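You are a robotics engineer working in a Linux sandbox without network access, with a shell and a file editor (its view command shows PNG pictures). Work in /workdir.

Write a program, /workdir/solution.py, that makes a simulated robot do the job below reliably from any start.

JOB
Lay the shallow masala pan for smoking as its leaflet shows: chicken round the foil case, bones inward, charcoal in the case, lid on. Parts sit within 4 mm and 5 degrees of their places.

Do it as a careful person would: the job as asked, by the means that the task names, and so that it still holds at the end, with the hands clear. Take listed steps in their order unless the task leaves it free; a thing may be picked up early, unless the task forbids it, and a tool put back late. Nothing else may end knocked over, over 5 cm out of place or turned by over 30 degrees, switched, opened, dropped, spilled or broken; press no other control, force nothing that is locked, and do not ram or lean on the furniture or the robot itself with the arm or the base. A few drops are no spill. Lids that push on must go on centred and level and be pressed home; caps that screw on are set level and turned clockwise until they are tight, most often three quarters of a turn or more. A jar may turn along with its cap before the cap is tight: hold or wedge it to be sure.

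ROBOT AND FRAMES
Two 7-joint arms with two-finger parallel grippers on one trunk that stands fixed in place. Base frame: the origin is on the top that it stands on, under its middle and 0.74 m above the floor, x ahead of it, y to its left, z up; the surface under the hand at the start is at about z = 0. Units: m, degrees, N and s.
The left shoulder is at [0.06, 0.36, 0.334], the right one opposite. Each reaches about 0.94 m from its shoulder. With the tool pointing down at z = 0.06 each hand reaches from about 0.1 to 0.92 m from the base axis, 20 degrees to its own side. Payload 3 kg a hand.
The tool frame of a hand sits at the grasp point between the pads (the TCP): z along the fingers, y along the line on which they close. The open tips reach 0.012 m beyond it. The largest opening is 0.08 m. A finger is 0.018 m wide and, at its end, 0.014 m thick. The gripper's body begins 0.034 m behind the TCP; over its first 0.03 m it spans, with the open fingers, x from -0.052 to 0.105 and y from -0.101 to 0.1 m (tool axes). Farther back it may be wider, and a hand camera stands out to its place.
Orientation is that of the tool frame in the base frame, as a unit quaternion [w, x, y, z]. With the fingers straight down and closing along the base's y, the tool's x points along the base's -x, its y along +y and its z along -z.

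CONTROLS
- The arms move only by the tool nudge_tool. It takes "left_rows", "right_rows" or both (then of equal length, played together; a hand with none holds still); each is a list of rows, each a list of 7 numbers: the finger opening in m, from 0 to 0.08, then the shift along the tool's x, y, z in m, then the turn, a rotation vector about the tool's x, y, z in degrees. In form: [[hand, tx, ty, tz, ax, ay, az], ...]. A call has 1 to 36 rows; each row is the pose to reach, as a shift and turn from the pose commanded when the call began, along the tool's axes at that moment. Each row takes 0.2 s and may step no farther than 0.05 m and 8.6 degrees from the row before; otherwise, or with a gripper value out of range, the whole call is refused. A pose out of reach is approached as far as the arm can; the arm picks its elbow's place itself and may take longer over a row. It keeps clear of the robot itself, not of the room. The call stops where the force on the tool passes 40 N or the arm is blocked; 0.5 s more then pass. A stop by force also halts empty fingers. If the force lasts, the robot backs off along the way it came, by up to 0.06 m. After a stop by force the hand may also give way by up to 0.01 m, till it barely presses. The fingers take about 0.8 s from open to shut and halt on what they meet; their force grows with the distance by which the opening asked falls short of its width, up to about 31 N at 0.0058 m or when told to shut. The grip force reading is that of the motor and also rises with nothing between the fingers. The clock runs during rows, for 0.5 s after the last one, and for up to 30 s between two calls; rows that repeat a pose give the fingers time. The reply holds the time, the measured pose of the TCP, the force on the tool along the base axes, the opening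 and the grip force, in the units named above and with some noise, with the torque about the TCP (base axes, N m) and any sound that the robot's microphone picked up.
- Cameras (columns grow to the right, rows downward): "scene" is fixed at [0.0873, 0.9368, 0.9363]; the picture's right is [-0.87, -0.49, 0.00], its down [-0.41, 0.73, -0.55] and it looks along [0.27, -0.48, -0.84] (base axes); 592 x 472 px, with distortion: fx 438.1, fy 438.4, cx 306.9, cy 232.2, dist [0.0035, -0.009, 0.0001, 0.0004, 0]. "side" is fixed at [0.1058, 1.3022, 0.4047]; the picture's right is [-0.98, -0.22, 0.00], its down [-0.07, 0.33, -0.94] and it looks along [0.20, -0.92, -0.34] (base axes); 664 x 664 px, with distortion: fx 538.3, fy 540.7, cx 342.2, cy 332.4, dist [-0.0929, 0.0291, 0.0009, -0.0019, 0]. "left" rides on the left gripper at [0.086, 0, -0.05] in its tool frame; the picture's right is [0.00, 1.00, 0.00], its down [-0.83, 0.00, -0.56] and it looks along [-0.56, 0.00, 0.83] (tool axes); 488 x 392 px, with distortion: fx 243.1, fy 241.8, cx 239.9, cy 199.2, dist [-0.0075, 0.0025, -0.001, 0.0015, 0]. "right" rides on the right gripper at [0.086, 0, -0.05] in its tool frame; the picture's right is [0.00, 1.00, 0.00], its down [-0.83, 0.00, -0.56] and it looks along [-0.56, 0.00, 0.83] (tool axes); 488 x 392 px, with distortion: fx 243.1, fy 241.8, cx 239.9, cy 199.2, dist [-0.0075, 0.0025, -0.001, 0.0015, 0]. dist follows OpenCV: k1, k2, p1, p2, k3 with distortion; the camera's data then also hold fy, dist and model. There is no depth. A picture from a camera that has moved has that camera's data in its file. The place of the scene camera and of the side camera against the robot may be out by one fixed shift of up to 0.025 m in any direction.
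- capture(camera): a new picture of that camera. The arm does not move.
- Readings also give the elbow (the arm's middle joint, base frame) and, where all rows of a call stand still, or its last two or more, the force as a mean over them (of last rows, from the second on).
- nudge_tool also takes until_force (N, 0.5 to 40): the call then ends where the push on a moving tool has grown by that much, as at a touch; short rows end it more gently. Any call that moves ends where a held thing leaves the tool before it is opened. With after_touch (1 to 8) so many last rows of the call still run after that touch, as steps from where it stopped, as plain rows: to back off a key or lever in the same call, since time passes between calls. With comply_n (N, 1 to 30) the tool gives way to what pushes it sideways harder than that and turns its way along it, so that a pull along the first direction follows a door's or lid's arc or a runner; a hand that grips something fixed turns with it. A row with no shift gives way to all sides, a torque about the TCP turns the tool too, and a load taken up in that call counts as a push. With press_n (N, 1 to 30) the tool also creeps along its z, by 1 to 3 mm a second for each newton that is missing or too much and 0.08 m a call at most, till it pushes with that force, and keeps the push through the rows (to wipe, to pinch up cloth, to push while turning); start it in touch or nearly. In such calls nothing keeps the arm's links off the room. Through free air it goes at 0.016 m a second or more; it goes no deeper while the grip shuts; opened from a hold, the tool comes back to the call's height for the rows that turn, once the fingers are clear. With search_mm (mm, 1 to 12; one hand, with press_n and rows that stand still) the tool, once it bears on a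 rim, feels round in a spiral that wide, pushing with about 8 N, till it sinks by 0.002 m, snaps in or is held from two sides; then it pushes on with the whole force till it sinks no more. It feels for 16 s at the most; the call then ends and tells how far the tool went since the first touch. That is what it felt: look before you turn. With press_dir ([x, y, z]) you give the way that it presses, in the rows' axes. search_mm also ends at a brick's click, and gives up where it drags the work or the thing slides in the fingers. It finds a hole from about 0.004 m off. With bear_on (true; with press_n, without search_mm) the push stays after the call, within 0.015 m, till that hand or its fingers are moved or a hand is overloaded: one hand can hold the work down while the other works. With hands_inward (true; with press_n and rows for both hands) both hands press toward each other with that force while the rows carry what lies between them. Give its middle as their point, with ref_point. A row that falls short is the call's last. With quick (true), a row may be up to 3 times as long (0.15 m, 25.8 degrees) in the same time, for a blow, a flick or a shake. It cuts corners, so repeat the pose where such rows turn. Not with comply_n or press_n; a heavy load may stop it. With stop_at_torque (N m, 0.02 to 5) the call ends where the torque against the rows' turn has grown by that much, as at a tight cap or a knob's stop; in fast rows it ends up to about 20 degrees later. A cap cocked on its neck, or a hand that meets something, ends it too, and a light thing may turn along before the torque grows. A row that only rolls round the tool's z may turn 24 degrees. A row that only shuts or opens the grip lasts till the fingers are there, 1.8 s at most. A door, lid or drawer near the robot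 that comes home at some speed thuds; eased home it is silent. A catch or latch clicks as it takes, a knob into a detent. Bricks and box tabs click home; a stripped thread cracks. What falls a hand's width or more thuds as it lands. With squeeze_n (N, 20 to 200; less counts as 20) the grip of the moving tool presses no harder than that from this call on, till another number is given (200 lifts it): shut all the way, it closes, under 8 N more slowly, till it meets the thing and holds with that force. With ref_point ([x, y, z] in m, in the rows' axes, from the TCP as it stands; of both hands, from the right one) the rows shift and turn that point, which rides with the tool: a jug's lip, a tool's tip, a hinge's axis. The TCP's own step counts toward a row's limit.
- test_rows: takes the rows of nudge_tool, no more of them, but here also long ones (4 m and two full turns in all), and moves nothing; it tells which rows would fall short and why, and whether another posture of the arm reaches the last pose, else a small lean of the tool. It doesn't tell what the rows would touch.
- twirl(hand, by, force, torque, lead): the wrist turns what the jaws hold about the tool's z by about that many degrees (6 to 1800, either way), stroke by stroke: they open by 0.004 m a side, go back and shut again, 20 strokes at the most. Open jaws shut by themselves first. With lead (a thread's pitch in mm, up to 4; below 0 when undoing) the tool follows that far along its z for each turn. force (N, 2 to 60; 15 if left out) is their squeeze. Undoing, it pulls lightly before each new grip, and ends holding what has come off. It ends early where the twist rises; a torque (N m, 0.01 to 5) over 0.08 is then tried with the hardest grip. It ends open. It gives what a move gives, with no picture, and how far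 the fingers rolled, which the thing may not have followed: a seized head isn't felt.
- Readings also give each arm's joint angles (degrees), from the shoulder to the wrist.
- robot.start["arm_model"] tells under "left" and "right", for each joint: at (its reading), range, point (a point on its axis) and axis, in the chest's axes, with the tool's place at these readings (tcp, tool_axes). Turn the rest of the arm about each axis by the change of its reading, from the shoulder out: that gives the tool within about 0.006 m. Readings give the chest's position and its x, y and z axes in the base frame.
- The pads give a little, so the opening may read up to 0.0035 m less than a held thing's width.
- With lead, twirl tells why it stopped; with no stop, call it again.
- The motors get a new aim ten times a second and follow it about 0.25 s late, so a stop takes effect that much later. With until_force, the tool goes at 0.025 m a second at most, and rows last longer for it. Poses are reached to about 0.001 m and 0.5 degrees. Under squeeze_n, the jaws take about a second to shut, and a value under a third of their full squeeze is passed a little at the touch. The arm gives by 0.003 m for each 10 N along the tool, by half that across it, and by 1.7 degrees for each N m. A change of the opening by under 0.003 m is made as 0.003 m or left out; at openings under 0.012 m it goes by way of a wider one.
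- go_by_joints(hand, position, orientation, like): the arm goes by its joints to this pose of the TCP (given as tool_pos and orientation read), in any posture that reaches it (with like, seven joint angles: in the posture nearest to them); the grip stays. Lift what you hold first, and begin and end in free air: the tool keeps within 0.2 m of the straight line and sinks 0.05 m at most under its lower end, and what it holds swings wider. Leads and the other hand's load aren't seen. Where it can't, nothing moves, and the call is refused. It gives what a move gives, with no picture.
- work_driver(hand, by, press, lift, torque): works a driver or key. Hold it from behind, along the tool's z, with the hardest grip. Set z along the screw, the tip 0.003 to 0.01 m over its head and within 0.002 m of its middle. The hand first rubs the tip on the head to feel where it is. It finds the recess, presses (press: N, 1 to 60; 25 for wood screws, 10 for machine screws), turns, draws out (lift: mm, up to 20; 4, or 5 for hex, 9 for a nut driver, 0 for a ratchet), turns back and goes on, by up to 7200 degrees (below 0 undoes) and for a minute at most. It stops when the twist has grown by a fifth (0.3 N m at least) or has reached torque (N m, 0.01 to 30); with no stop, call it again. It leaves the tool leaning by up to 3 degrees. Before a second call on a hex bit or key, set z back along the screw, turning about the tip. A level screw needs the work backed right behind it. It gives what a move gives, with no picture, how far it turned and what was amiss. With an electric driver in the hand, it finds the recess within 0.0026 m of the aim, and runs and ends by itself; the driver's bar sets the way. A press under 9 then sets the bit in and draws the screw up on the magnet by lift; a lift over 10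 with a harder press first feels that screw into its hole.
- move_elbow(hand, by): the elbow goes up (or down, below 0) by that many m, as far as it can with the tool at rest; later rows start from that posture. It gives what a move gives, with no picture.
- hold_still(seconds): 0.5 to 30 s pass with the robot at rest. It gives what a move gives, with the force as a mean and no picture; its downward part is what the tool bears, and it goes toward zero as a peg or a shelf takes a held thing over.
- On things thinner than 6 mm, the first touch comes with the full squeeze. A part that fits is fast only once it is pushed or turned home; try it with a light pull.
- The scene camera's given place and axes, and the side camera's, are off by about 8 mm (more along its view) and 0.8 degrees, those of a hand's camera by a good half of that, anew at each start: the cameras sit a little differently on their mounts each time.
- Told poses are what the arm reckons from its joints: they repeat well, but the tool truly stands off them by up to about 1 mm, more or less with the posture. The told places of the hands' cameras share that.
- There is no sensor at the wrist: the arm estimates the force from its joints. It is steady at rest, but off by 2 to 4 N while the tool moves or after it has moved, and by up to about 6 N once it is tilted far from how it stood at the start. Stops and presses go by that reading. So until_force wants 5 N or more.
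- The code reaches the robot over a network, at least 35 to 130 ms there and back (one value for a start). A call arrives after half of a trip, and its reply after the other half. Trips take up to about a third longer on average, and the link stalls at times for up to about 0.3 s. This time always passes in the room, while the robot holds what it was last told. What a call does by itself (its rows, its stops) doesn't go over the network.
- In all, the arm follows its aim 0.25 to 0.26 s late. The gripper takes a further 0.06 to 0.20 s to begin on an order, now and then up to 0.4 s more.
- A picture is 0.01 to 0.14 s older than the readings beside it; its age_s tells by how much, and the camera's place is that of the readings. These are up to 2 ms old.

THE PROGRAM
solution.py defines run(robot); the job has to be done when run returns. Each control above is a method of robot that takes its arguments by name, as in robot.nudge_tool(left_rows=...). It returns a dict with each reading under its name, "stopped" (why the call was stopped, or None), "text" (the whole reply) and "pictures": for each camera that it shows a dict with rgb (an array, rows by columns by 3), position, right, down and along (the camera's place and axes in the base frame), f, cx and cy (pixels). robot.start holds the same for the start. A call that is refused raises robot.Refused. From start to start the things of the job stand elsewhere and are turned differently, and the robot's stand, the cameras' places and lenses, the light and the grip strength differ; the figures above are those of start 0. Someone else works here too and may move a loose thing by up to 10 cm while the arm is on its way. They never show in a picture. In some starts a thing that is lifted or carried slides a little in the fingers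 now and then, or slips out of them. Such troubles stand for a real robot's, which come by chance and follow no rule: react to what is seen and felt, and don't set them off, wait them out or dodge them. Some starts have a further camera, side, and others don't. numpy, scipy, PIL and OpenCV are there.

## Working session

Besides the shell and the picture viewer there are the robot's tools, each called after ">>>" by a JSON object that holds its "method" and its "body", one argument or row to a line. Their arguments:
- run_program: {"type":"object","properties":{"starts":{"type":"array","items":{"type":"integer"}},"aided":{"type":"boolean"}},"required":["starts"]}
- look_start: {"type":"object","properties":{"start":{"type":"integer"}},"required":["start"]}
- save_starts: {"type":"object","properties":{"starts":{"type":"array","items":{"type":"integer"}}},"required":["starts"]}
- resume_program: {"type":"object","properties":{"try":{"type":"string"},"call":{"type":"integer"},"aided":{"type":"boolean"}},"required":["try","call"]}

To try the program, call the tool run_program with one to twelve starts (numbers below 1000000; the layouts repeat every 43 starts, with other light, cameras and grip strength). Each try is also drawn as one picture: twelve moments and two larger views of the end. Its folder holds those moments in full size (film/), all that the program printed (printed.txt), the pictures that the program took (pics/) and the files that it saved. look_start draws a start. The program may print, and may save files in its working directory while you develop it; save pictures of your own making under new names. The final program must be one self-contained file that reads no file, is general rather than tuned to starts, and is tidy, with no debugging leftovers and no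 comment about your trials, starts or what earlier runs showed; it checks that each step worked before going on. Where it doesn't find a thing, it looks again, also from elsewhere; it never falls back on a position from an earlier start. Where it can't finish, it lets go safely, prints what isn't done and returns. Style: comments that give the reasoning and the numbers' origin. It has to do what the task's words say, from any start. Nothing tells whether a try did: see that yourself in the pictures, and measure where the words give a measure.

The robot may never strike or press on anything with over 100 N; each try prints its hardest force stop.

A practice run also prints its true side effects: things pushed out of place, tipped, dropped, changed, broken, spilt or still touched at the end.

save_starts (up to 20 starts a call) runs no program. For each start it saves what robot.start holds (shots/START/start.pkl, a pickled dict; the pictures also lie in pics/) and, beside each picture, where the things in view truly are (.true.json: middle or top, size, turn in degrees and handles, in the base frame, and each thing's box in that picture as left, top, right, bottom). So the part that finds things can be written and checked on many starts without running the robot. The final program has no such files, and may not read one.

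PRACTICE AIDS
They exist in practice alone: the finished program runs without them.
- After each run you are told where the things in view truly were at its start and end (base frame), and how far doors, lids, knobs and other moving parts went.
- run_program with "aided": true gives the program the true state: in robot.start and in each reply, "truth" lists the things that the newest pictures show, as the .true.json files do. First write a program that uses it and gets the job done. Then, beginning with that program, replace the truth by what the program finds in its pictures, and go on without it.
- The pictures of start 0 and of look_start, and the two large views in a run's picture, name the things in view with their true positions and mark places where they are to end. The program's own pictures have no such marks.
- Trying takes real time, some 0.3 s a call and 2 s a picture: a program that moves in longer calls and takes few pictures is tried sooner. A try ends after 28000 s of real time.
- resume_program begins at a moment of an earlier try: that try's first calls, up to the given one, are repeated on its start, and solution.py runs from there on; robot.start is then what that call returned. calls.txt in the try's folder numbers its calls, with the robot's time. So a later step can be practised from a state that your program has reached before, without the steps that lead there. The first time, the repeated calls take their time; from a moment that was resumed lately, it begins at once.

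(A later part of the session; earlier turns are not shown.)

View /workdir/v/a.png

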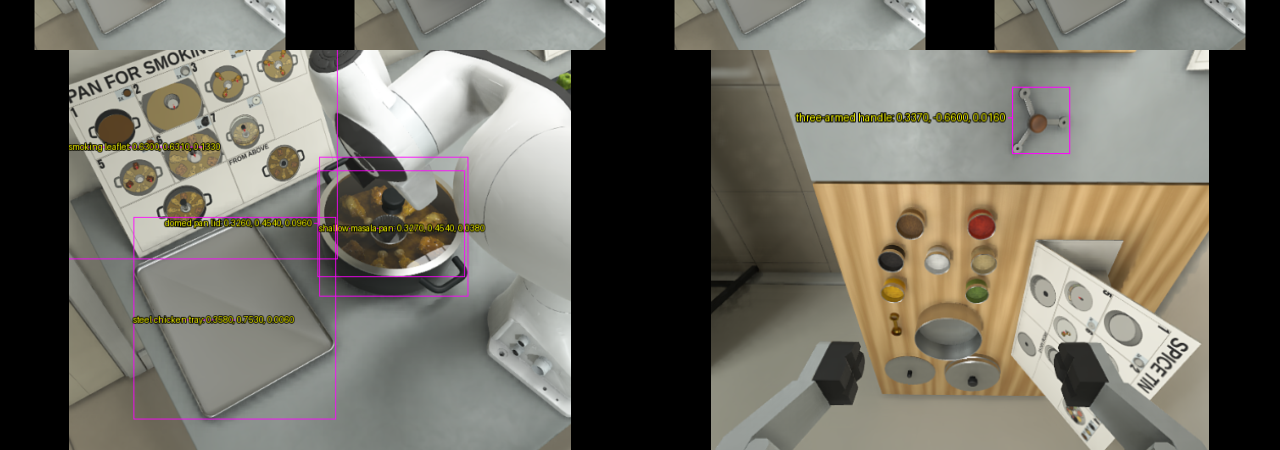

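```bash
cd /workdir && cat src/10_base.py src/20_motion.py
```

```text
from collections import namedtuple
from copy import copy
from functools import cached_property

import cv2
import numpy as np
from scipy import ndimage
from scipy.optimize import least_squares
from scipy.spatial.distance import cdist
from scipy.spatial.transform import Rotation


class Failed(Exception):
    """A step that could not be done."""


class Setback(Failed):
    """A step that went amiss, and that a new look and a new try may mend."""


# ---------------------------------------------------------------- geometry

def rot_z(degrees):
    """Turn(s) about z; an array of angles gives an array of matrices."""
    a = np.radians(degrees)
    c, s, o = np.cos(a), np.sin(a), np.zeros_like(a)
    return np.moveaxis(np.array([[c, -s, o], [s, c, o], [o, o, o + 1]]), (0, 1), (-2, -1))


def rot_y(degrees):
    a = np.radians(degrees)
    c, s, o = np.cos(a), np.sin(a), np.zeros_like(a)
    return np.moveaxis(np.array([[c, o, s], [o, o + 1, o], [-s, o, c]]), (0, 1), (-2, -1))


def rot_x(degrees):
    return rot_z(-90) @ rot_y(degrees) @ rot_z(90)


def rot_vec(radians):
    return cv2.Rodrigues(np.asarray(radians, float))[0]


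class Pose:
    """A place p and a turn R. a @ b chains poses; pose(points) carries points."""

    def __init__(self, p=(0, 0, 0), R=np.eye(3)):
        self.p, self.R = np.array(p, float), np.array(R, float)

    def __matmul__(self, other):
        return Pose(self(other.p), self.R @ other.R)

    def __call__(self, points):
        return np.asarray(points) @ self.R.T + self.p

    def inv(self):
        return Pose(-self.R.T @ self.p, self.R.T)

    def shifted(self, by):
        return Pose(self.p + by, self.R)

    def at_height(self, z):
        return Pose([self.p[0], self.p[1], z], self.R)

    def nudged(self, step):
        """Shifted by step[:3] and turned about its own origin by step[3:] (outer axes)."""
        return Pose(self.p + step[:3], rot_vec(step[3:]) @ self.R)

    def toward(self, other, count):
        """So many even steps along the straight way to another pose."""
        change = np.r_[other.p - self.p, Rotation.from_matrix(other.R @ self.R.T).as_rotvec()]
        return [self.nudged(change * (i + 1) / count) for i in range(count)]

    def gap(self, other):
        """Distance in m and angle in degrees to another pose."""
        angle = Rotation.from_matrix(self.R.T @ other.R).magnitude()
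        return float(np.linalg.norm(self.p - other.p)), float(np.degrees(angle))

    @property
    def yaw(self):
        return heading(self.R[:, 0])


def heading(vector):
    return float(np.degrees(np.arctan2(vector[1], vector[0])))


def apart(a, b):
    """The level distance between two points."""
    return float(np.hypot(a[0] - b[0], a[1] - b[1]))


def flat(x, y, z, yaw=0.0):
    return Pose([x, y, z], rot_z(yaw))


def pointing_down(yaw, lean=0.0):
    """Tool axes with the fingers down and the hand's camera out toward the heading yaw.

    A positive lean tips the hand away from that heading, which lifts the camera.
    """
    return rot_z(yaw) @ rot_y(-lean) @ np.diag([1.0, -1.0, -1.0])


def circle(radius, z, count):
    a = np.linspace(0, 2 * np.pi, count, endpoint=False)
    return np.c_[radius * np.cos(a), radius * np.sin(a), np.full(count, z)]


def segment_distance(points, a, b):
    """Distance of points (..., n, 3) from the segment(s) a-b (..., 3)."""
    a, b = np.asarray(a, float)[..., None, :], np.asarray(b, float)[..., None, :]
    t = ((points - a) * (b - a)).sum(-1) / ((b - a) ** 2).sum(-1)
    return np.linalg.norm(points - a - np.clip(t, 0, 1)[..., None] * (b - a), axis=-1)


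def thinned(points, spacing):
    """One of the points for each cube of that size."""
    return points[np.unique(np.round(points / spacing), axis=0, return_index=True)[1]]


# ---------------------------------------------------------------- the arms

# The chain of start["arm_model"] with all joints at zero: axes alternate between z and y.
UPPER_ARM = np.array([0.0825, 0.0, 0.316])
FOREARM = np.array([-0.0825, 0.0, 0.384])
WRIST_TO_TCP = np.array([-0.088, 0.0, 0.207])
CAMERA_AT = np.array([0.086, 0.0, -0.05])
TIP_REACH, FINGER_HALF_WIDTH, FINGER_THICKNESS = 0.012, 0.009, 0.014
TRAVEL_FLOOR = 0.080    # the pan's rim, the tallest loose thing, is 0.075 high
TRAVEL_GAP = 0.012      # kept from everything on a way by joints
MOST_ROWS = 36
NO_LOAD = np.zeros((0, 4))
WALL_X = 0.735          # where the top meets the wall behind it


def hand_balls(opening):
    """The hand as balls (x, y, z, radius) in the tool frame, from its given spans and from feeling its edges."""
    balls = []
    for side in (-1, 1):
        y = side * (opening / 2 + FINGER_THICKNESS / 2)
        balls += [(x, y, 0.005, 0.007) for x in (-0.003, 0.003)]
        balls += [(0, y + side * 0.001, -0.008, 0.009), (0, y + side * 0.005, -0.024, 0.011)]
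    balls += [(x, y, -0.042, 0.0075) for x in (-0.0124, 0.0124) for y in np.linspace(-0.0905, 0.0905, 13)]
    balls += [(0, y, -0.072, 0.029) for y in np.linspace(-0.074, 0.074, 7)]
    balls += [(-0.036, 0, -0.066, 0.017), (-0.036, 0, -0.09, 0.017),      # cable plug
              (-0.047, 0, -0.051, 0.007),
              (0.086, 0, -0.054, 0.022), (0.055, 0, -0.075, 0.012),       # camera and its stalk
              (0, 0, -0.13, 0.046), (0, 0.065, -0.128, 0.032), (0, -0.03, -0.128, 0.03),
              (0, 0, -0.18, 0.05), (0, 0, -0.225, 0.052)]                 # flange and last joint
    return np.array(balls)


class Arm:
    """One arm: its kinematics, its ways through the room and the calls that move it."""

    def __init__(self, robot, side, room):
        self.robot, self.side, self.room = robot, side, room
        model = robot.start["arm_model"][side]
        self.limits = np.array(model["range"], float)
        self.shoulder = np.array(robot.start["chest position"]) + model["point"][0]
        self.sense = np.sign(model["axis"][0][2])    # the left arm's z joints count backward
        self.load = NO_LOAD                          # balls round what the hand holds
        self.held_width = 0.0                        # how wide that was between the pads
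        self.random = np.random.default_rng(0)
        self.reply = robot.start
        self.aim = self.pose                         # the commanded pose, from which rows count
        self.opening = min(self.width, 0.08)         # the commanded opening

    # -- readings

    @property
    def pose(self):
        w, x, y, z = self.reply[self.side + "_orientation"]
        return Pose(self.reply[self.side + "_tool_pos"], Rotation.from_quat([x, y, z, w]).as_matrix())

    @property
    def joints(self):
        return np.array(self.reply[self.side + "_joint angles"], float)

    @property
    def width(self):
        return float(self.reply[self.side + "_grip_width"])

    def note(self, reply):
        """Take in a reply. The fingers keep squeezing, so they close up if the load is gone."""
        self.reply = reply
        if len(self.load) and self.width < self.held_width - 0.012:
            self.load, self.aim = NO_LOAD, self.pose
            raise Setback("it has slipped out of the fingers")

    # -- kinematics

    def frames(self, q):
        """TCP, tool axes, elbow and wrist for joint angles (n, 7)."""
        upper = rot_z(self.sense * q[:, 0]) @ rot_y(q[:, 1]) @ rot_z(self.sense * q[:, 2])
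        fore = upper @ rot_y(q[:, 3])
        hand = fore @ rot_z(self.sense * q[:, 4]) @ rot_y(q[:, 5])
        elbow = self.shoulder + upper @ UPPER_ARM
        wrist = elbow + fore @ FOREARM
        return wrist + hand @ WRIST_TO_TCP, hand @ rot_z(self.sense * q[:, 6]), elbow, wrist

    def postures(self, pose):
        """All postures for a pose: four for each angle of the last joint, NaN where there is none."""
        q7 = np.arange(self.limits[6, 0] + 2, self.limits[6, 1], 3.0)
        hand = pose.R @ rot_z(-self.sense * q7)
        span = pose.p - hand @ WRIST_TO_TCP - self.shoulder
        a, b = np.linalg.norm(UPPER_ARM), np.linalg.norm(FOREARM)
        found = []
        with np.errstate(invalid="ignore"):
            # The distance from shoulder to wrist fixes the elbow's bend; the same vector,
            # seen from the forearm and from the hand, then fixes the two wrist joints.
            q4 = np.degrees(np.arccos(((span ** 2).sum(1) - a * a - b * b) / (2 * a * b))
                            + np.arctan2(UPPER_ARM[0], UPPER_ARM[2]) - np.arctan2(FOREARM[0], FOREARM[2]))
            in_fore = rot_y(-q4) @ UPPER_ARM + FOREARM
            in_hand = np.einsum("nij,ni->nj", hand, span)
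            for wrist_way in (1, -1):
                q6 = np.degrees(wrist_way * np.arccos(in_fore[:, 2] / np.hypot(in_hand[:, 0], in_hand[:, 2]))
                                - np.arctan2(in_hand[:, 0], in_hand[:, 2]))
                bent = np.einsum("nij,nj->ni", rot_y(q6), in_hand)
                q5 = np.degrees(np.arctan2(0, in_fore[:, 0]) - np.arctan2(bent[:, 1], bent[:, 0]))
                upper = hand @ rot_y(-q6) @ rot_z(-q5) @ rot_y(-q4)
                for way in (1, -1):
                    q1 = np.degrees(np.arctan2(way * upper[:, 1, 2], way * upper[:, 0, 2]))
                    q2 = way * np.degrees(np.arccos(upper[:, 2, 2]))
                    q3 = np.degrees(np.arctan2(way * upper[:, 2, 1], -way * upper[:, 2, 0]))
                    found.append(np.c_[self.sense * q1, q2, self.sense * q3, q4, self.sense * q5, q6, q7])
        middle = self.limits.mean(1)
        return (np.vstack(found) - middle + 180) % 360 - 180 + middle

    def slack(self, q):
        """Degrees to the nearest joint limit."""
        return np.nan_to_num(np.minimum(q - self.limits[:, 0], self.limits[:, 1] - q).min(-1), nan=-1.0)

    # -- clearance

    def balls(self, q, hand):
        """Centres (n, m, 3) and radii of the hand's balls and of those round forearm and upper arm."""
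        tcp, axes, elbow, wrist = self.frames(q)
        joint7 = tcp - axes[:, :, 2] * WRIST_TO_TCP[2]
        links = [(wrist + joint7) / 2] + [wrist + (elbow - wrist) * t for t in (0, 0.15, 0.3, 0.5, 0.75, 1)]
        links.append((elbow + self.shoulder) / 2)
        centres = np.concatenate([tcp[:, None] + np.einsum("nij,mj->nmi", axes, hand[:, :3]),
                                  np.stack(links, 1)], 1)
        # The wrist and the forearm's lower part bulge to one side, hence their larger balls.
        return centres, np.r_[hand[:, 3], 0.06, 0.085, 0.09, 0.075, 0.075, 0.08, 0.11, 0.08]

    def clearance(self, q, load=None, floor=TRAVEL_FLOOR):
        """The least gap of each posture to the room, the other arm and this arm itself.

        The hand is to stay above the given floor, the links always above the loose things.
        """
        hand = np.vstack([self.load if load is None else load, hand_balls(0.08)])
        centres, radii = self.balls(q, hand)
        floors = np.where(np.arange(len(radii)) < len(hand), floor, TRAVEL_FLOOR)
        gaps = np.minimum(self.room.distance(centres), centres[..., 2] - floors) - radii
        other = self.room.arms["right" if self.side == "left" else "left"]
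        theirs, their_radii = other.balls(other.joints[None], hand_balls(0.08))
        big = their_radii > 0.019
        between = cdist(centres.reshape(-1, 3), theirs[0, big]) - their_radii[big]
        gaps = np.minimum(gaps, between.min(1).reshape(gaps.shape) - radii - 0.02)
        gaps = np.minimum(gaps, segment_distance(centres, other.shoulder * [1, 1, 0], other.shoulder) - 0.13 - radii)

        # Against itself only the hand and the wrist count: the joint limits part the rest.
        outer, outer_radii = centres[:, :-6], radii[:-6]
        cross = rot_z(self.sense * q[:, 0]) @ np.array([0, 0.065, 0])
        foot = self.shoulder * [1, 1, 0.1]
        _, _, elbow, wrist = self.frames(q)
        own = np.minimum.reduce([
            segment_distance(outer, self.shoulder * [1, 1, 0], self.shoulder) - 0.075,
            segment_distance(outer, foot - [0.01, 0, 0], foot - [0.08, 0, 0]) - 0.10,
            segment_distance(outer, self.shoulder - cross, self.shoulder + cross) - 0.07,
            segment_distance(outer, np.broadcast_to(self.shoulder, elbow.shape), elbow) - 0.07]) - outer_radii
        palm = len(hand) - 2
        folded = segment_distance(centres[:, :palm], elbow, wrist + (elbow - wrist) * 0.2) - 0.07 - radii[:palm]
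        return np.minimum.reduce([gaps.min(1), own.min(1), folded.min(1)])

    # -- planning

    def options(self, stroke, load=None):
        """Postures at stroke[0] from which the arm can follow the stroke's poses, with their costs.

        Near its own column the arm has little slack, and no one posture reaches all of
        the pan; so each stroke gets the posture that keeps farthest from the limits.
        """
        poses = [stroke[0]]
        for a, b in zip(stroke, stroke[1:]):
            poses += a.toward(b, int(np.ceil(a.gap(b)[0] / 0.03 + 1e-6)))
        after = None
        for i, pose in reversed(list(enumerate(poses))):
            q = self.postures(pose)
            q = q[self.slack(q) > 1.5]
            if len(q) and i == 0:
                q = q[self.clearance(q, load) > TRAVEL_GAP]
            elif len(q):
                q = q[self.clearance(q, NO_LOAD, floor=-1.0) > 0.002]
            # Slack beyond 15 degrees gains nothing; an elbow swung far to the side is awkward.
            cost = 12 * np.maximum(0, 15 - self.slack(q)) + 2 * np.maximum(0, np.abs(q[:, 1]) - 55)
            if after is not None:
                swing = np.abs(q[:, None] - after[0]).max(-1)
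                onward = np.maximum(after[1], cost[:, None]) + np.where(swing < 22, swing ** 2 / 10, np.inf)
                cost = onward.min(1, initial=np.inf)
            after = q[np.isfinite(cost)], cost[np.isfinite(cost)]
        return after

    def effort(self, stroke, load=None):
        """How awkward a stroke is at best; infinite if the arm can't do it."""
        return self.options(stroke, load)[1].min(initial=np.inf)

    def way_is_free(self, a, b, gap):
        q = np.linspace(a, b, int(np.abs(b - a).max() / 2.5) + 2)
        if self.clearance(q[::4]).min() < gap or self.clearance(q).min() < gap:
            return False
        # What is carried stays within 60 degrees of hanging straight down.
        return not len(self.load) or self.frames(q)[1][:, 2, 2].max() < -np.cos(np.radians(60))

    def plan(self, goal):
        """A free way in joint space: two random trees grown toward each other, then shortened."""
        start = self.joints
        gap = min(TRAVEL_GAP, self.clearance(np.array([start, goal])).min() - 0.002)
        way = [start, goal] if self.way_is_free(start, goal, gap) else None
        trees = [[[start]], [[goal]]]
        for turn in range(0 if way else 600):
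            sample = start + (goal - start) * self.random.random() + self.random.normal(0, 12 + turn / 8, 7)
            sample = np.clip(sample, self.limits[:, 0] + 10, self.limits[:, 1] - 10)
            if self.clearance(sample[None])[0] < TRAVEL_GAP:
                continue
            joined = []
            for tree in trees:
                branch = min(tree, key=lambda b: np.abs(b[-1] - sample).sum())
                if self.way_is_free(branch[-1], sample, gap):
                    tree.append(branch + [sample])
                    joined.append(branch)
            if len(joined) == 2:
                way = joined[0] + [sample] + joined[1][::-1]
                break
        i = 0
        while way and i + 2 < len(way):
            if self.way_is_free(way[i], way[i + 2], gap):
                del way[i + 1]
            else:
                i += 1
        return way

    # -- moving

    def travel(self, stroke):
        """Go by joints to stroke[0], in a posture from which the arm can follow the whole stroke."""
        distance, angle = self.aim.gap(stroke[0])
        if distance < 0.02 and angle < 15 and self.can_follow(stroke) and self.move(stroke[0]):
            return
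        postures, cost = self.options(stroke)
        for _ in range(8):
            if not np.isfinite(cost).any():
                break
            goal = postures[np.argmin(cost + 0.35 * np.abs(postures - self.joints).sum(1))]
            alike = np.abs(postures - goal).max(1) < 30
            way = self.plan(goal)
            if way and not self.follow(way):
                cost[alike] += 40
                continue
            if way and self.move(stroke[0]) and (len(stroke) == 1 or self.can_follow(stroke[1:])):
                return
            cost[alike] = np.inf
        raise Setback("the %s arm finds no way to %s" % (self.side, stroke[-1].p.round(3)))

    def follow(self, way):
        """Follow a way in joint space; False if the arm has left it.

        go_by_joints picks its own way on a long move, so it is led in short legs. Where it
        refuses a leg, rows take the hand along the same line and the arm places the elbow.
        """
        legs = [way[0]]
        for a, b in zip(way, way[1:]):
            legs += list(np.linspace(a, b, int(np.ceil(np.abs(b - a).max() / 35 + 1e-6)) + 1)[1:])
        for a, b in zip(legs, legs[1:]):
            if np.abs(self.joints - a).max() > 25:
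                return False
            poses = [Pose(p, R) for p, R in zip(*self.frames(np.linspace(a, b, 4)[1:])[:2])]
            x, y, z, w = Rotation.from_matrix(poses[-1].R).as_quat().tolist()
            try:
                self.note(self.robot.go_by_joints(hand=self.side, position=poses[-1].p.tolist(),
                                                  orientation=[w, x, y, z], like=b.tolist()))
                self.aim = self.pose
            except self.robot.Refused:
                if not self.move(*poses):
                    return False
            if self.reply["stopped"]:
                return False
        return True

    def steps(self, poses, step):
        """Even steps along straight lines from the commanded pose through the given ones."""
        steps = []
        for a, b in zip([self.aim, *poses], poses):
            distance, angle = a.gap(b)
            steps += a.toward(b, int(max(1, np.ceil(distance / step), np.ceil(angle / 7))))
        return steps

    def rows(self, steps):
        rows = [self.aim.inv() @ step for step in steps]
        return {self.side + "_rows": [[self.opening, *row.p.tolist(),
                                       *Rotation.from_matrix(row.R).as_rotvec(degrees=True).tolist()] for row in rows]}

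    def can_follow(self, poses):
        reply = self.robot.test_rows(**self.rows(self.steps(poses, 0.03)[:MOST_ROWS]))
        return "every row is in reach" in reply["text"]

    def move(self, *poses, step=0.03, **limits):
        """Move in straight lines; False if the tool was stopped or fell short."""
        steps = self.steps(poses, step)
        for first in range(0, len(steps), MOST_ROWS):
            part = steps[first:first + MOST_ROWS]
            self.note(self.robot.nudge_tool(**self.rows(part), **limits))
            distance, angle = self.pose.gap(part[-1])
            if self.reply["stopped"] or distance > 0.003 or angle > 2:
                self.aim = self.pose
                return False
            self.aim = part[-1]
        return True

    def set_grip(self, opening, **limits):
        self.opening = float(np.clip(opening, 0.0, 0.08))
        self.reply = self.robot.nudge_tool(**{self.side + "_rows": [[self.opening] + [0.0] * 6] * 2}, **limits)


def leaflet_distance(points):
    """A leaflet is a wedge behind its lower edge: 0.42 wide, 0.265 high, leaning back by 30 degrees."""
    x, y, z = np.moveaxis(points, -1, 0)
    outside = np.stack([0.5 * z - 0.866 * x, np.abs(y) - 0.21, z - 0.265])
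    return np.linalg.norm(np.maximum(outside, 0), axis=0) + np.minimum(outside.max(0), 0)


class Room:
    """What the arms must keep clear of, beyond the top and the loose things on it."""

    def __init__(self, robot):
        self.arms = {side: Arm(robot, side, self) for side in ("left", "right")}
        self.leaflets = []

    def distance(self, points):
        x, z = points[..., 0], points[..., 2]
        # The switch stands 0.015 out of the wall, from 0.38 up.
        gaps = WALL_X - x - 0.015 * (z > 0.33)
        # The mast rises from a clamp between the arms and leans back.
        gaps = np.minimum(gaps, segment_distance(points, [0, 0, 0], [-0.15, 0, 1.0]) - 0.09)
        # Until the leaflets have been seen, one may stand anywhere along the wall.
        seen = [leaflet.inv()(points) for leaflet in self.leaflets]
        return np.minimum.reduce([gaps, *map(leaflet_distance, seen or [points * [1, 0, 1] - [0.51, 0, 0]])])

    def hides(self, point, camera):
        """Whether a leaflet stands between the two."""
        sight = np.linspace(camera, point, 100)
        return any(leaflet_distance(leaflet.inv()(sight)).min() < 0 for leaflet in self.leaflets)
```

```bash
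cd /workdir && cat src/42_cook.py
```

```text
# ---------------------------------------------------------------- the job

PARKED = Pose([0.20, -0.70, 0.42], pointing_down(90))       # the right hand, out of the left arm's way
HOVER, LOW = 0.10, 0.04     # heights over a grip: clear of all loose things, and for a last look
TOUCH = 7                   # N; the force reading itself wanders by 4
SQUEEZE = 20                # N, the gentlest grip there is


class Cook:
    """Lays the pan with the left hand, which reaches all the things."""

    def __init__(self, robot):
        self.room = Room(robot)
        self.arm = self.room.arms["left"]
        self.scene = Scene(robot, self.arm)
        self.held = None        # the thing in the hand
        self.hold = None        # and its pose in the tool frame
        self.laid = []          # things and their places in the pan
        self.blocked = []       # tool poses on the way to which the hand was held up

    # -- choosing grips and ways

    def opening(self, thing, grip, pose):
        """7 mm to spare at each side, or between laid pieces as much of that as there is room for."""
        for play in (0.014, 0.011):
            if self.hand_gap(thing, pose @ grip.pose, grip.width + play) > 0.004:
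                return min(grip.width + play, 0.08)
        return grip.width + thing.play

    def strokes(self, tool):
        """Ways down to a tool pose. By the pan's wall they start farther in, where the arm has more room."""
        inward = (self.scene.pan.pose.p - tool.p) * [1, 1, 0]
        if 0.05 < np.linalg.norm(inward) < RIM_RADIUS:
            inward /= np.linalg.norm(inward)
            return [[tool.shifted(shift * inward + [0, 0, HOVER]), tool.shifted(0.002 * inward + [0, 0, LOW]), tool]
                    for shift in (0.005, 0.05)]
        return [[tool.shifted([0, 0, HOVER]), tool.shifted([0, 0, LOW]), tool]]

    def stroke(self, tool):
        strokes = self.strokes(tool)
        return len(strokes) > 1 and easiest(strokes, self.arm.effort)[0] or strokes[0]

    def gap(self, thing, centres, radii):
        """The least gap to the other things of balls that come straight down to these centres."""
        points = np.vstack([other.points for other in self.scene.others(thing)])
        points = points[cdist(points[:, :2], centres[:1, :2])[:, 0] < 0.3]
        above = np.maximum(centres[:, 2:] - points[:, 2], 0)
        return (np.hypot(cdist(centres[:, :2], points[:, :2]), above) - radii[:, None]).min(initial=1.0)

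    def hand_gap(self, thing, tool, opening):
        """The fingers count as 3 mm thinner: unlike the rest of the hand, they may brush what they pass."""
        balls = hand_balls(opening)
        return self.gap(thing, tool(balls[:, :3]), balls[:, 3] - 0.003 * (balls[:, 2] > -0.03))

    def cost(self, thing, grip, pose):
        """How awkward it is to come down to a grip on a thing in this pose; infinite if it can't be done."""
        tool = pose @ grip.pose
        gap = self.hand_gap(thing, tool, grip.width + thing.play)
        if gap < 0:
            return np.inf
        tried = sum(distance < 0.01 and angle < 5 for distance, angle in map(tool.gap, self.blocked))
        return (4e6 * max(0, 0.006 - gap) ** 2 + 200 * tried
                + min(self.arm.effort(stroke, NO_LOAD) for stroke in self.strokes(tool)))

    # -- taking and setting down

    def go(self, *poses, **how):
        if not self.arm.move(*poses, **how):
            self.blocked.append(poses[-1])
            raise Setback("the hand was held up")

    def approach(self, thing, grip, onward=()):
        """Come down toward a grip, looking twice on the way; returns the stroke as the thing then lies."""
        arm, scene = self.arm, self.scene
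        stroke = self.stroke(thing.pose @ grip.pose)
        hover, low, _ = [thing.pose.inv() @ pose for pose in stroke]
        arm.set_grip(self.opening(thing, grip, thing.pose))
        arm.travel([*stroke, *onward])
        pictures = [scene.picture()]
        scene.see(thing, pictures, 0.008, 10)
        self.go(thing.pose @ low)
        scene.see(thing, pictures + [scene.picture()], 0.004, 6)
        return thing.pose @ hover, thing.pose @ low, thing.pose @ grip.pose

    def take(self, thing, grip, stroke):
        """Go on down, grip the thing and lift it."""
        arm, (hover, low, tool) = self.arm, stroke
        self.go(low)
        arm.move(tool, step=0.005, until_force=TOUCH + 2)
        if arm.pose.gap(tool)[0] > 0.002:
            self.blocked.append(tool)
            raise Setback("the hand was held up")
        arm.set_grip(0, squeeze_n=200 if thing is self.scene.lid else SQUEEZE)
        if abs(arm.width - grip.width) > 0.006:
            raise Setback("the fingers closed to %.3f m, not %.3f" % (arm.width, grip.width))
        # The fingers centre it between them; any miss along the pads stays.
        self.held, self.hold = thing, (grip.pose @ Pose(tool.inv()(arm.pose.p) * [1, 0, 1])).inv()
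        points = thinned(self.hold(thing.shape.points), 0.4 * thing.shape.size)
        arm.load, arm.held_width = np.c_[points, np.full(len(points), 0.003)], arm.width
        self.go(low, hover)

    def way_down(self, place):
        """Bring the held thing over its place, as the pan now stands; returns the stroke and the picture."""
        pan = self.scene.pan
        for _ in range(3):
            stroke, before = self.stroke(pan.pose @ place @ self.hold.inv()), pan.pose
            self.arm.travel(stroke)
            picture = self.scene.picture()
            if self.scene.check(pan, picture):
                return [pan.pose @ before.inv() @ pose for pose in stroke], picture
        raise Setback("the pan doesn't show where it should")

    def way_to_seat(self, place):
        """As way_down, for the lid. Its skirt has 1.5 mm of play, so it is seen in one picture with the rim."""
        arm, lid, pan = self.arm, self.scene.lid, self.scene.pan
        for _ in range(3):
            _, picture = self.way_down(place)
            expected = arm.pose @ self.hold
            self.scene.see_held_lid(picture, expected)
            self.hold = arm.pose.inv() @ lid.pose
            distance, angle = lid.pose.gap(expected)
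            if distance < 0.005 and angle < 3:
                rim = RIM.fit([picture], pan.pose, sliding(0.0015))[1]
                # Let go just above its seat, it drops in; a skirt that rubs under the stiff arm jerks the pan.
                return self.stroke((rim @ place @ self.hold.inv()).shifted([0, 0, 0.002]))
        raise Setback("it keeps sliding in the fingers")

    def set_down(self, stroke):
        """Lower the held thing along a stroke, let go, and see where it has come to lie."""
        arm, scene, thing, (hover, low, tool) = self.arm, self.scene, self.held, stroke
        in_pan = scene.pan.holds(tool.p)
        self.go(low, step=0.02)
        arm.move(tool.shifted([0, 0, 0.008]), step=0.004, until_force=TOUCH + 2)
        if arm.pose.p[2] < tool.p[2] + 0.01:
            arm.move(tool, step=0.002, until_force=TOUCH)
        if arm.pose.p[2] > tool.p[2] + 0.005:
            raise Setback("something is in the way")
        thing.pose, self.held, arm.load = tool @ self.hold, None, NO_LOAD
        arm.set_grip(arm.width + (thing.play if in_pan else 0.012))
        if thing is scene.charcoal and in_pan:
            self.right_charcoal(tool)
            self.go(low, hover, step=0.01)
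            pictures = scene.look_into_pan(0.2)     # the case hides its foot from the side
        else:
            self.go(low, step=0.01)
            pictures = [scene.picture()]
            self.go(hover)
            pictures.insert(0, scene.picture())
        scene.see(thing, pictures, 0.005, 8)

    def right_charcoal(self, tool):
        """Let go, it tends to tip; a finger rocks it back past plumb and eases it onto its level foot."""
        centred = tool.shifted([0, 0, 0.0005])
        self.go(centred.shifted(-0.006 * self.scene.charcoal.pose.R @ Charcoal.TIPS), centred, step=0.001)

    def let_go(self):
        """Lower what is held till it is borne, open the fingers and rise clear of the things."""
        arm = self.arm
        if len(arm.load):
            lowest = arm.aim(arm.load[:, :3])[:, 2].min()
            arm.load = NO_LOAD
            arm.move(arm.aim.shifted([0, 0, -lowest]), step=0.004, until_force=TOUCH)
        if self.held:
            self.held.pose, self.held = arm.pose @ self.hold, None      # where to look for it first
        if arm.opening == 0:
            arm.set_grip(arm.width + 0.009)
        if arm.aim.p[2] < 0.13:
            arm.move(arm.aim.at_height(0.13), step=0.015)

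    # -- laying

    def by_way_of_tray(self, thing, grips, rest, place):
        """Move a thing to a free spot on the tray where it rests so and can be taken on toward its place."""
        tray = self.scene.tray
        self.scene.check(tray, self.scene.look_at(tray.pose.p, FAR))
        priced = [(self.cost(thing, grip, thing.pose), grip) for grip in grips]
        grips = [grip for price, grip in sorted(priced, key=lambda pair: max(pair[0], 60)) if np.isfinite(price)]
        spots = [flat(x, y, TRAY_FLOOR, yaw) @ rest for yaw in (0, 45, -45, 90, -90, 135, -135, 180)
                 for y in (0.06, 0, -0.06) for x in (0, 0.09, -0.09)]
        points = thinned(thing.shape.points, 0.008)

        def cost(choice):
            grip, pose = choice[0], tray.pose @ choice[1]
            if self.gap(thing, pose(points), np.full(len(points), 0.004)) < 0.004:
                return np.inf
            price = self.cost(thing, grip, pose)
            return price + self.choose(thing, place, pose)[1] if np.isfinite(price) else price
        choice, _ = easiest([(grip, spot) for grip in grips[:3] for spot in spots], cost, 150)
        if choice is None:
            raise Setback("there is no way to take hold of it")
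        self.take(thing, choice[0], self.approach(thing, choice[0]))
        stroke = self.stroke(tray.pose @ choice[1] @ self.hold.inv())
        self.arm.travel(stroke)
        self.set_down(stroke)

    def arrival(self, thing, grip, place):
        """How a thing held so is best set in its place (a round one may be turned), and the cost."""
        places = [place @ flat(0, 0, 0, yaw) for yaw in range(0, 360, 360 if thing.turn else 45)]
        return easiest(places, lambda place: self.cost(thing, grip, self.scene.pan.pose @ place), 20)

    def choose(self, thing, place, pose=None):
        """The best grip for a thing's next move (into its place, or onto its foot first), and the cost."""
        there = copy(thing)
        there.pose = pose or thing.pose

        def cost(grip):
            price = self.cost(thing, grip, there.pose)
            return price + self.arrival(thing, grip, place)[1] if there.upright and np.isfinite(price) else price
        return easiest(there.grips() if there.upright else [there.turning_up()[0]], cost, 60)

    def advance(self, thing, place, share):
        """One move toward a thing's place: straight there, or to the tray to get a better hold of it."""
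        grip, _ = self.choose(thing, place)
        if grip is None or (self.cost(thing, grip, thing.pose) > 150 and not self.scene.pan.holds(thing.pose.p)):
            rest = Pose([0, 0, thing.pose.p[2] - thing.points[:, 2].min()], rot_z(-thing.pose.yaw) @ thing.pose.R)
            self.by_way_of_tray(thing, thing.plain_grips(), rest, place)
        elif not thing.upright:
            self.by_way_of_tray(thing, [grip], thing.turning_up()[1], place)
        else:
            stroke = self.approach(thing, grip)
            if self.sits(thing, place, share):      # it only looked amiss from farther off
                return self.go(stroke[0])
            self.take(thing, grip, stroke)
            self.set_down(self.way_down(self.arrival(thing, grip, place)[0])[0])

    def move_lid(self, place):
        """Carry the lid level, in straight lines that keep it off the arm's column, and set it down."""
        arm, lid, pan = self.arm, self.scene.lid, self.scene.pan

        def carry(choice):
            grip, place = choice
            start, end = lid.pose @ grip.pose, pan.pose @ place @ grip.pose
            via = start.toward(end, 2)[0].at_height(max(start.p[2], end.p[2]) + HOVER)
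            out = (via.p - arm.shoulder) * [1, 1, 0]
            via = via.shifted(out * max(0, 0.33 / np.linalg.norm(out) - 1))
            return [start.shifted([0, 0, HOVER]), via, end.shifted([0, 0, HOVER]), end]

        def cost(choice):
            price = self.cost(lid, choice[0], lid.pose)
            return price + arm.effort([lid.pose.shifted([0, 0, HOVER]) @ choice[0].pose, lid.pose @ choice[0].pose,
                                       *carry(choice)]) if np.isfinite(price) else price
        # The hand turns about as the arm swings round its column.
        goal = pan.pose @ place
        swing = heading(goal.p - arm.shoulder) - heading(lid.pose.p - arm.shoulder)
        choice, _ = easiest([(grip, place @ flat(0, 0, 0, lid.pose.yaw + share * swing - goal.yaw))
                             for share in (1, 0.5, 0) for grip in lid.grips()], cost, 90)
        if choice is None:
            raise Setback("there is no way to carry it")
        way = carry(choice)
        self.take(lid, choice[0], self.approach(lid, choice[0], way))
        if place is LID_SEAT:
            arm.move(*way[1:-1], step=0.02)     # if it falls short, way_to_seat goes on by joints
            self.set_down(self.way_to_seat(choice[1]))
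        else:
            self.go(*way[1:-1], step=0.02)
            self.set_down(self.stroke(way[-1]))

    def sits(self, thing, place, share):
        """Whether a thing was last seen within this share of the 4 mm and 5 degrees allowed."""
        distance, angle = thing.pose.gap(self.scene.pan.pose @ place)
        return distance < 0.004 * share and (angle < 5 * share or not thing.turn)

    def lay(self, thing, place):
        """Move a thing till it is seen in its place, with room left for the error of the seeing."""
        for attempt in range(10):
            share = 0.65 if attempt < 3 else 0.85
            try:
                self.move_lid(place) if thing is self.scene.lid else self.advance(thing, place, share)
            except Setback as trouble:
                print("%s: %s" % (thing.name, trouble))
                self.let_go()
                self.scene.find(thing)
            if self.sits(thing, place, share):
                return
        raise Failed("the %s is not in its place" % thing.name)

    def inspect(self):
        """See from above that what has been laid still sits, and put right what doesn't."""
        scene = self.scene
        pictures = scene.look_into_pan(0.24)
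        if not scene.check(scene.pan, pictures[0]):
            pictures = scene.look_into_pan(0.24)
        amiss = []
        for thing, place in self.laid:
            last = thing.pose
            try:
                scene.see(thing, pictures, 0.005, 7)
            except Setback:
                scene.find(thing)
            # These pictures are good to 2 mm and 4 degrees; unless they show a change, the close look stands.
            distance, angle = last.gap(thing.pose)
            if distance < 0.002 and angle < 4:
                thing.pose = last
            elif not self.sits(thing, place, 0.75):
                amiss.append((thing, place))
        for thing, place in amiss:
            self.lay(thing, place)

    def cover(self):
        """Put the lid on. If the chicken has shifted meanwhile, lift it off again and put that right."""
        scene, aside = self.scene, self.scene.lid.pose
        for _ in range(3):
            self.inspect()
            before = scene.arrangement()
            self.lay(scene.lid, LID_SEAT)
            if np.median(np.linalg.norm(scene.arrangement() - before, axis=1)) < 0.0015:
                return
            self.lay(scene.lid, scene.pan.pose.inv() @ aside)
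        raise Failed("the chicken keeps shifting under the lid")

    def work(self):
        scene = self.scene
        self.room.arms["right"].travel([PARKED])
        self.arm.set_grip(0.08)
        scene.survey()
        for kind, place in STEPS:
            waiting = [thing for thing in scene.things if type(thing) is kind and thing not in dict(self.laid)]
            thing = min(waiting, key=lambda thing: self.choose(thing, place)[1])
            if thing is scene.charcoal:
                self.inspect()
            self.lay(thing, place)
            self.laid.append((thing, place))
        self.cover()


def run(robot):
    cook = Cook(robot)
    try:
        cook.work()
    except Failed as trouble:
        print("Not done:", trouble)
        cook.let_go()
```

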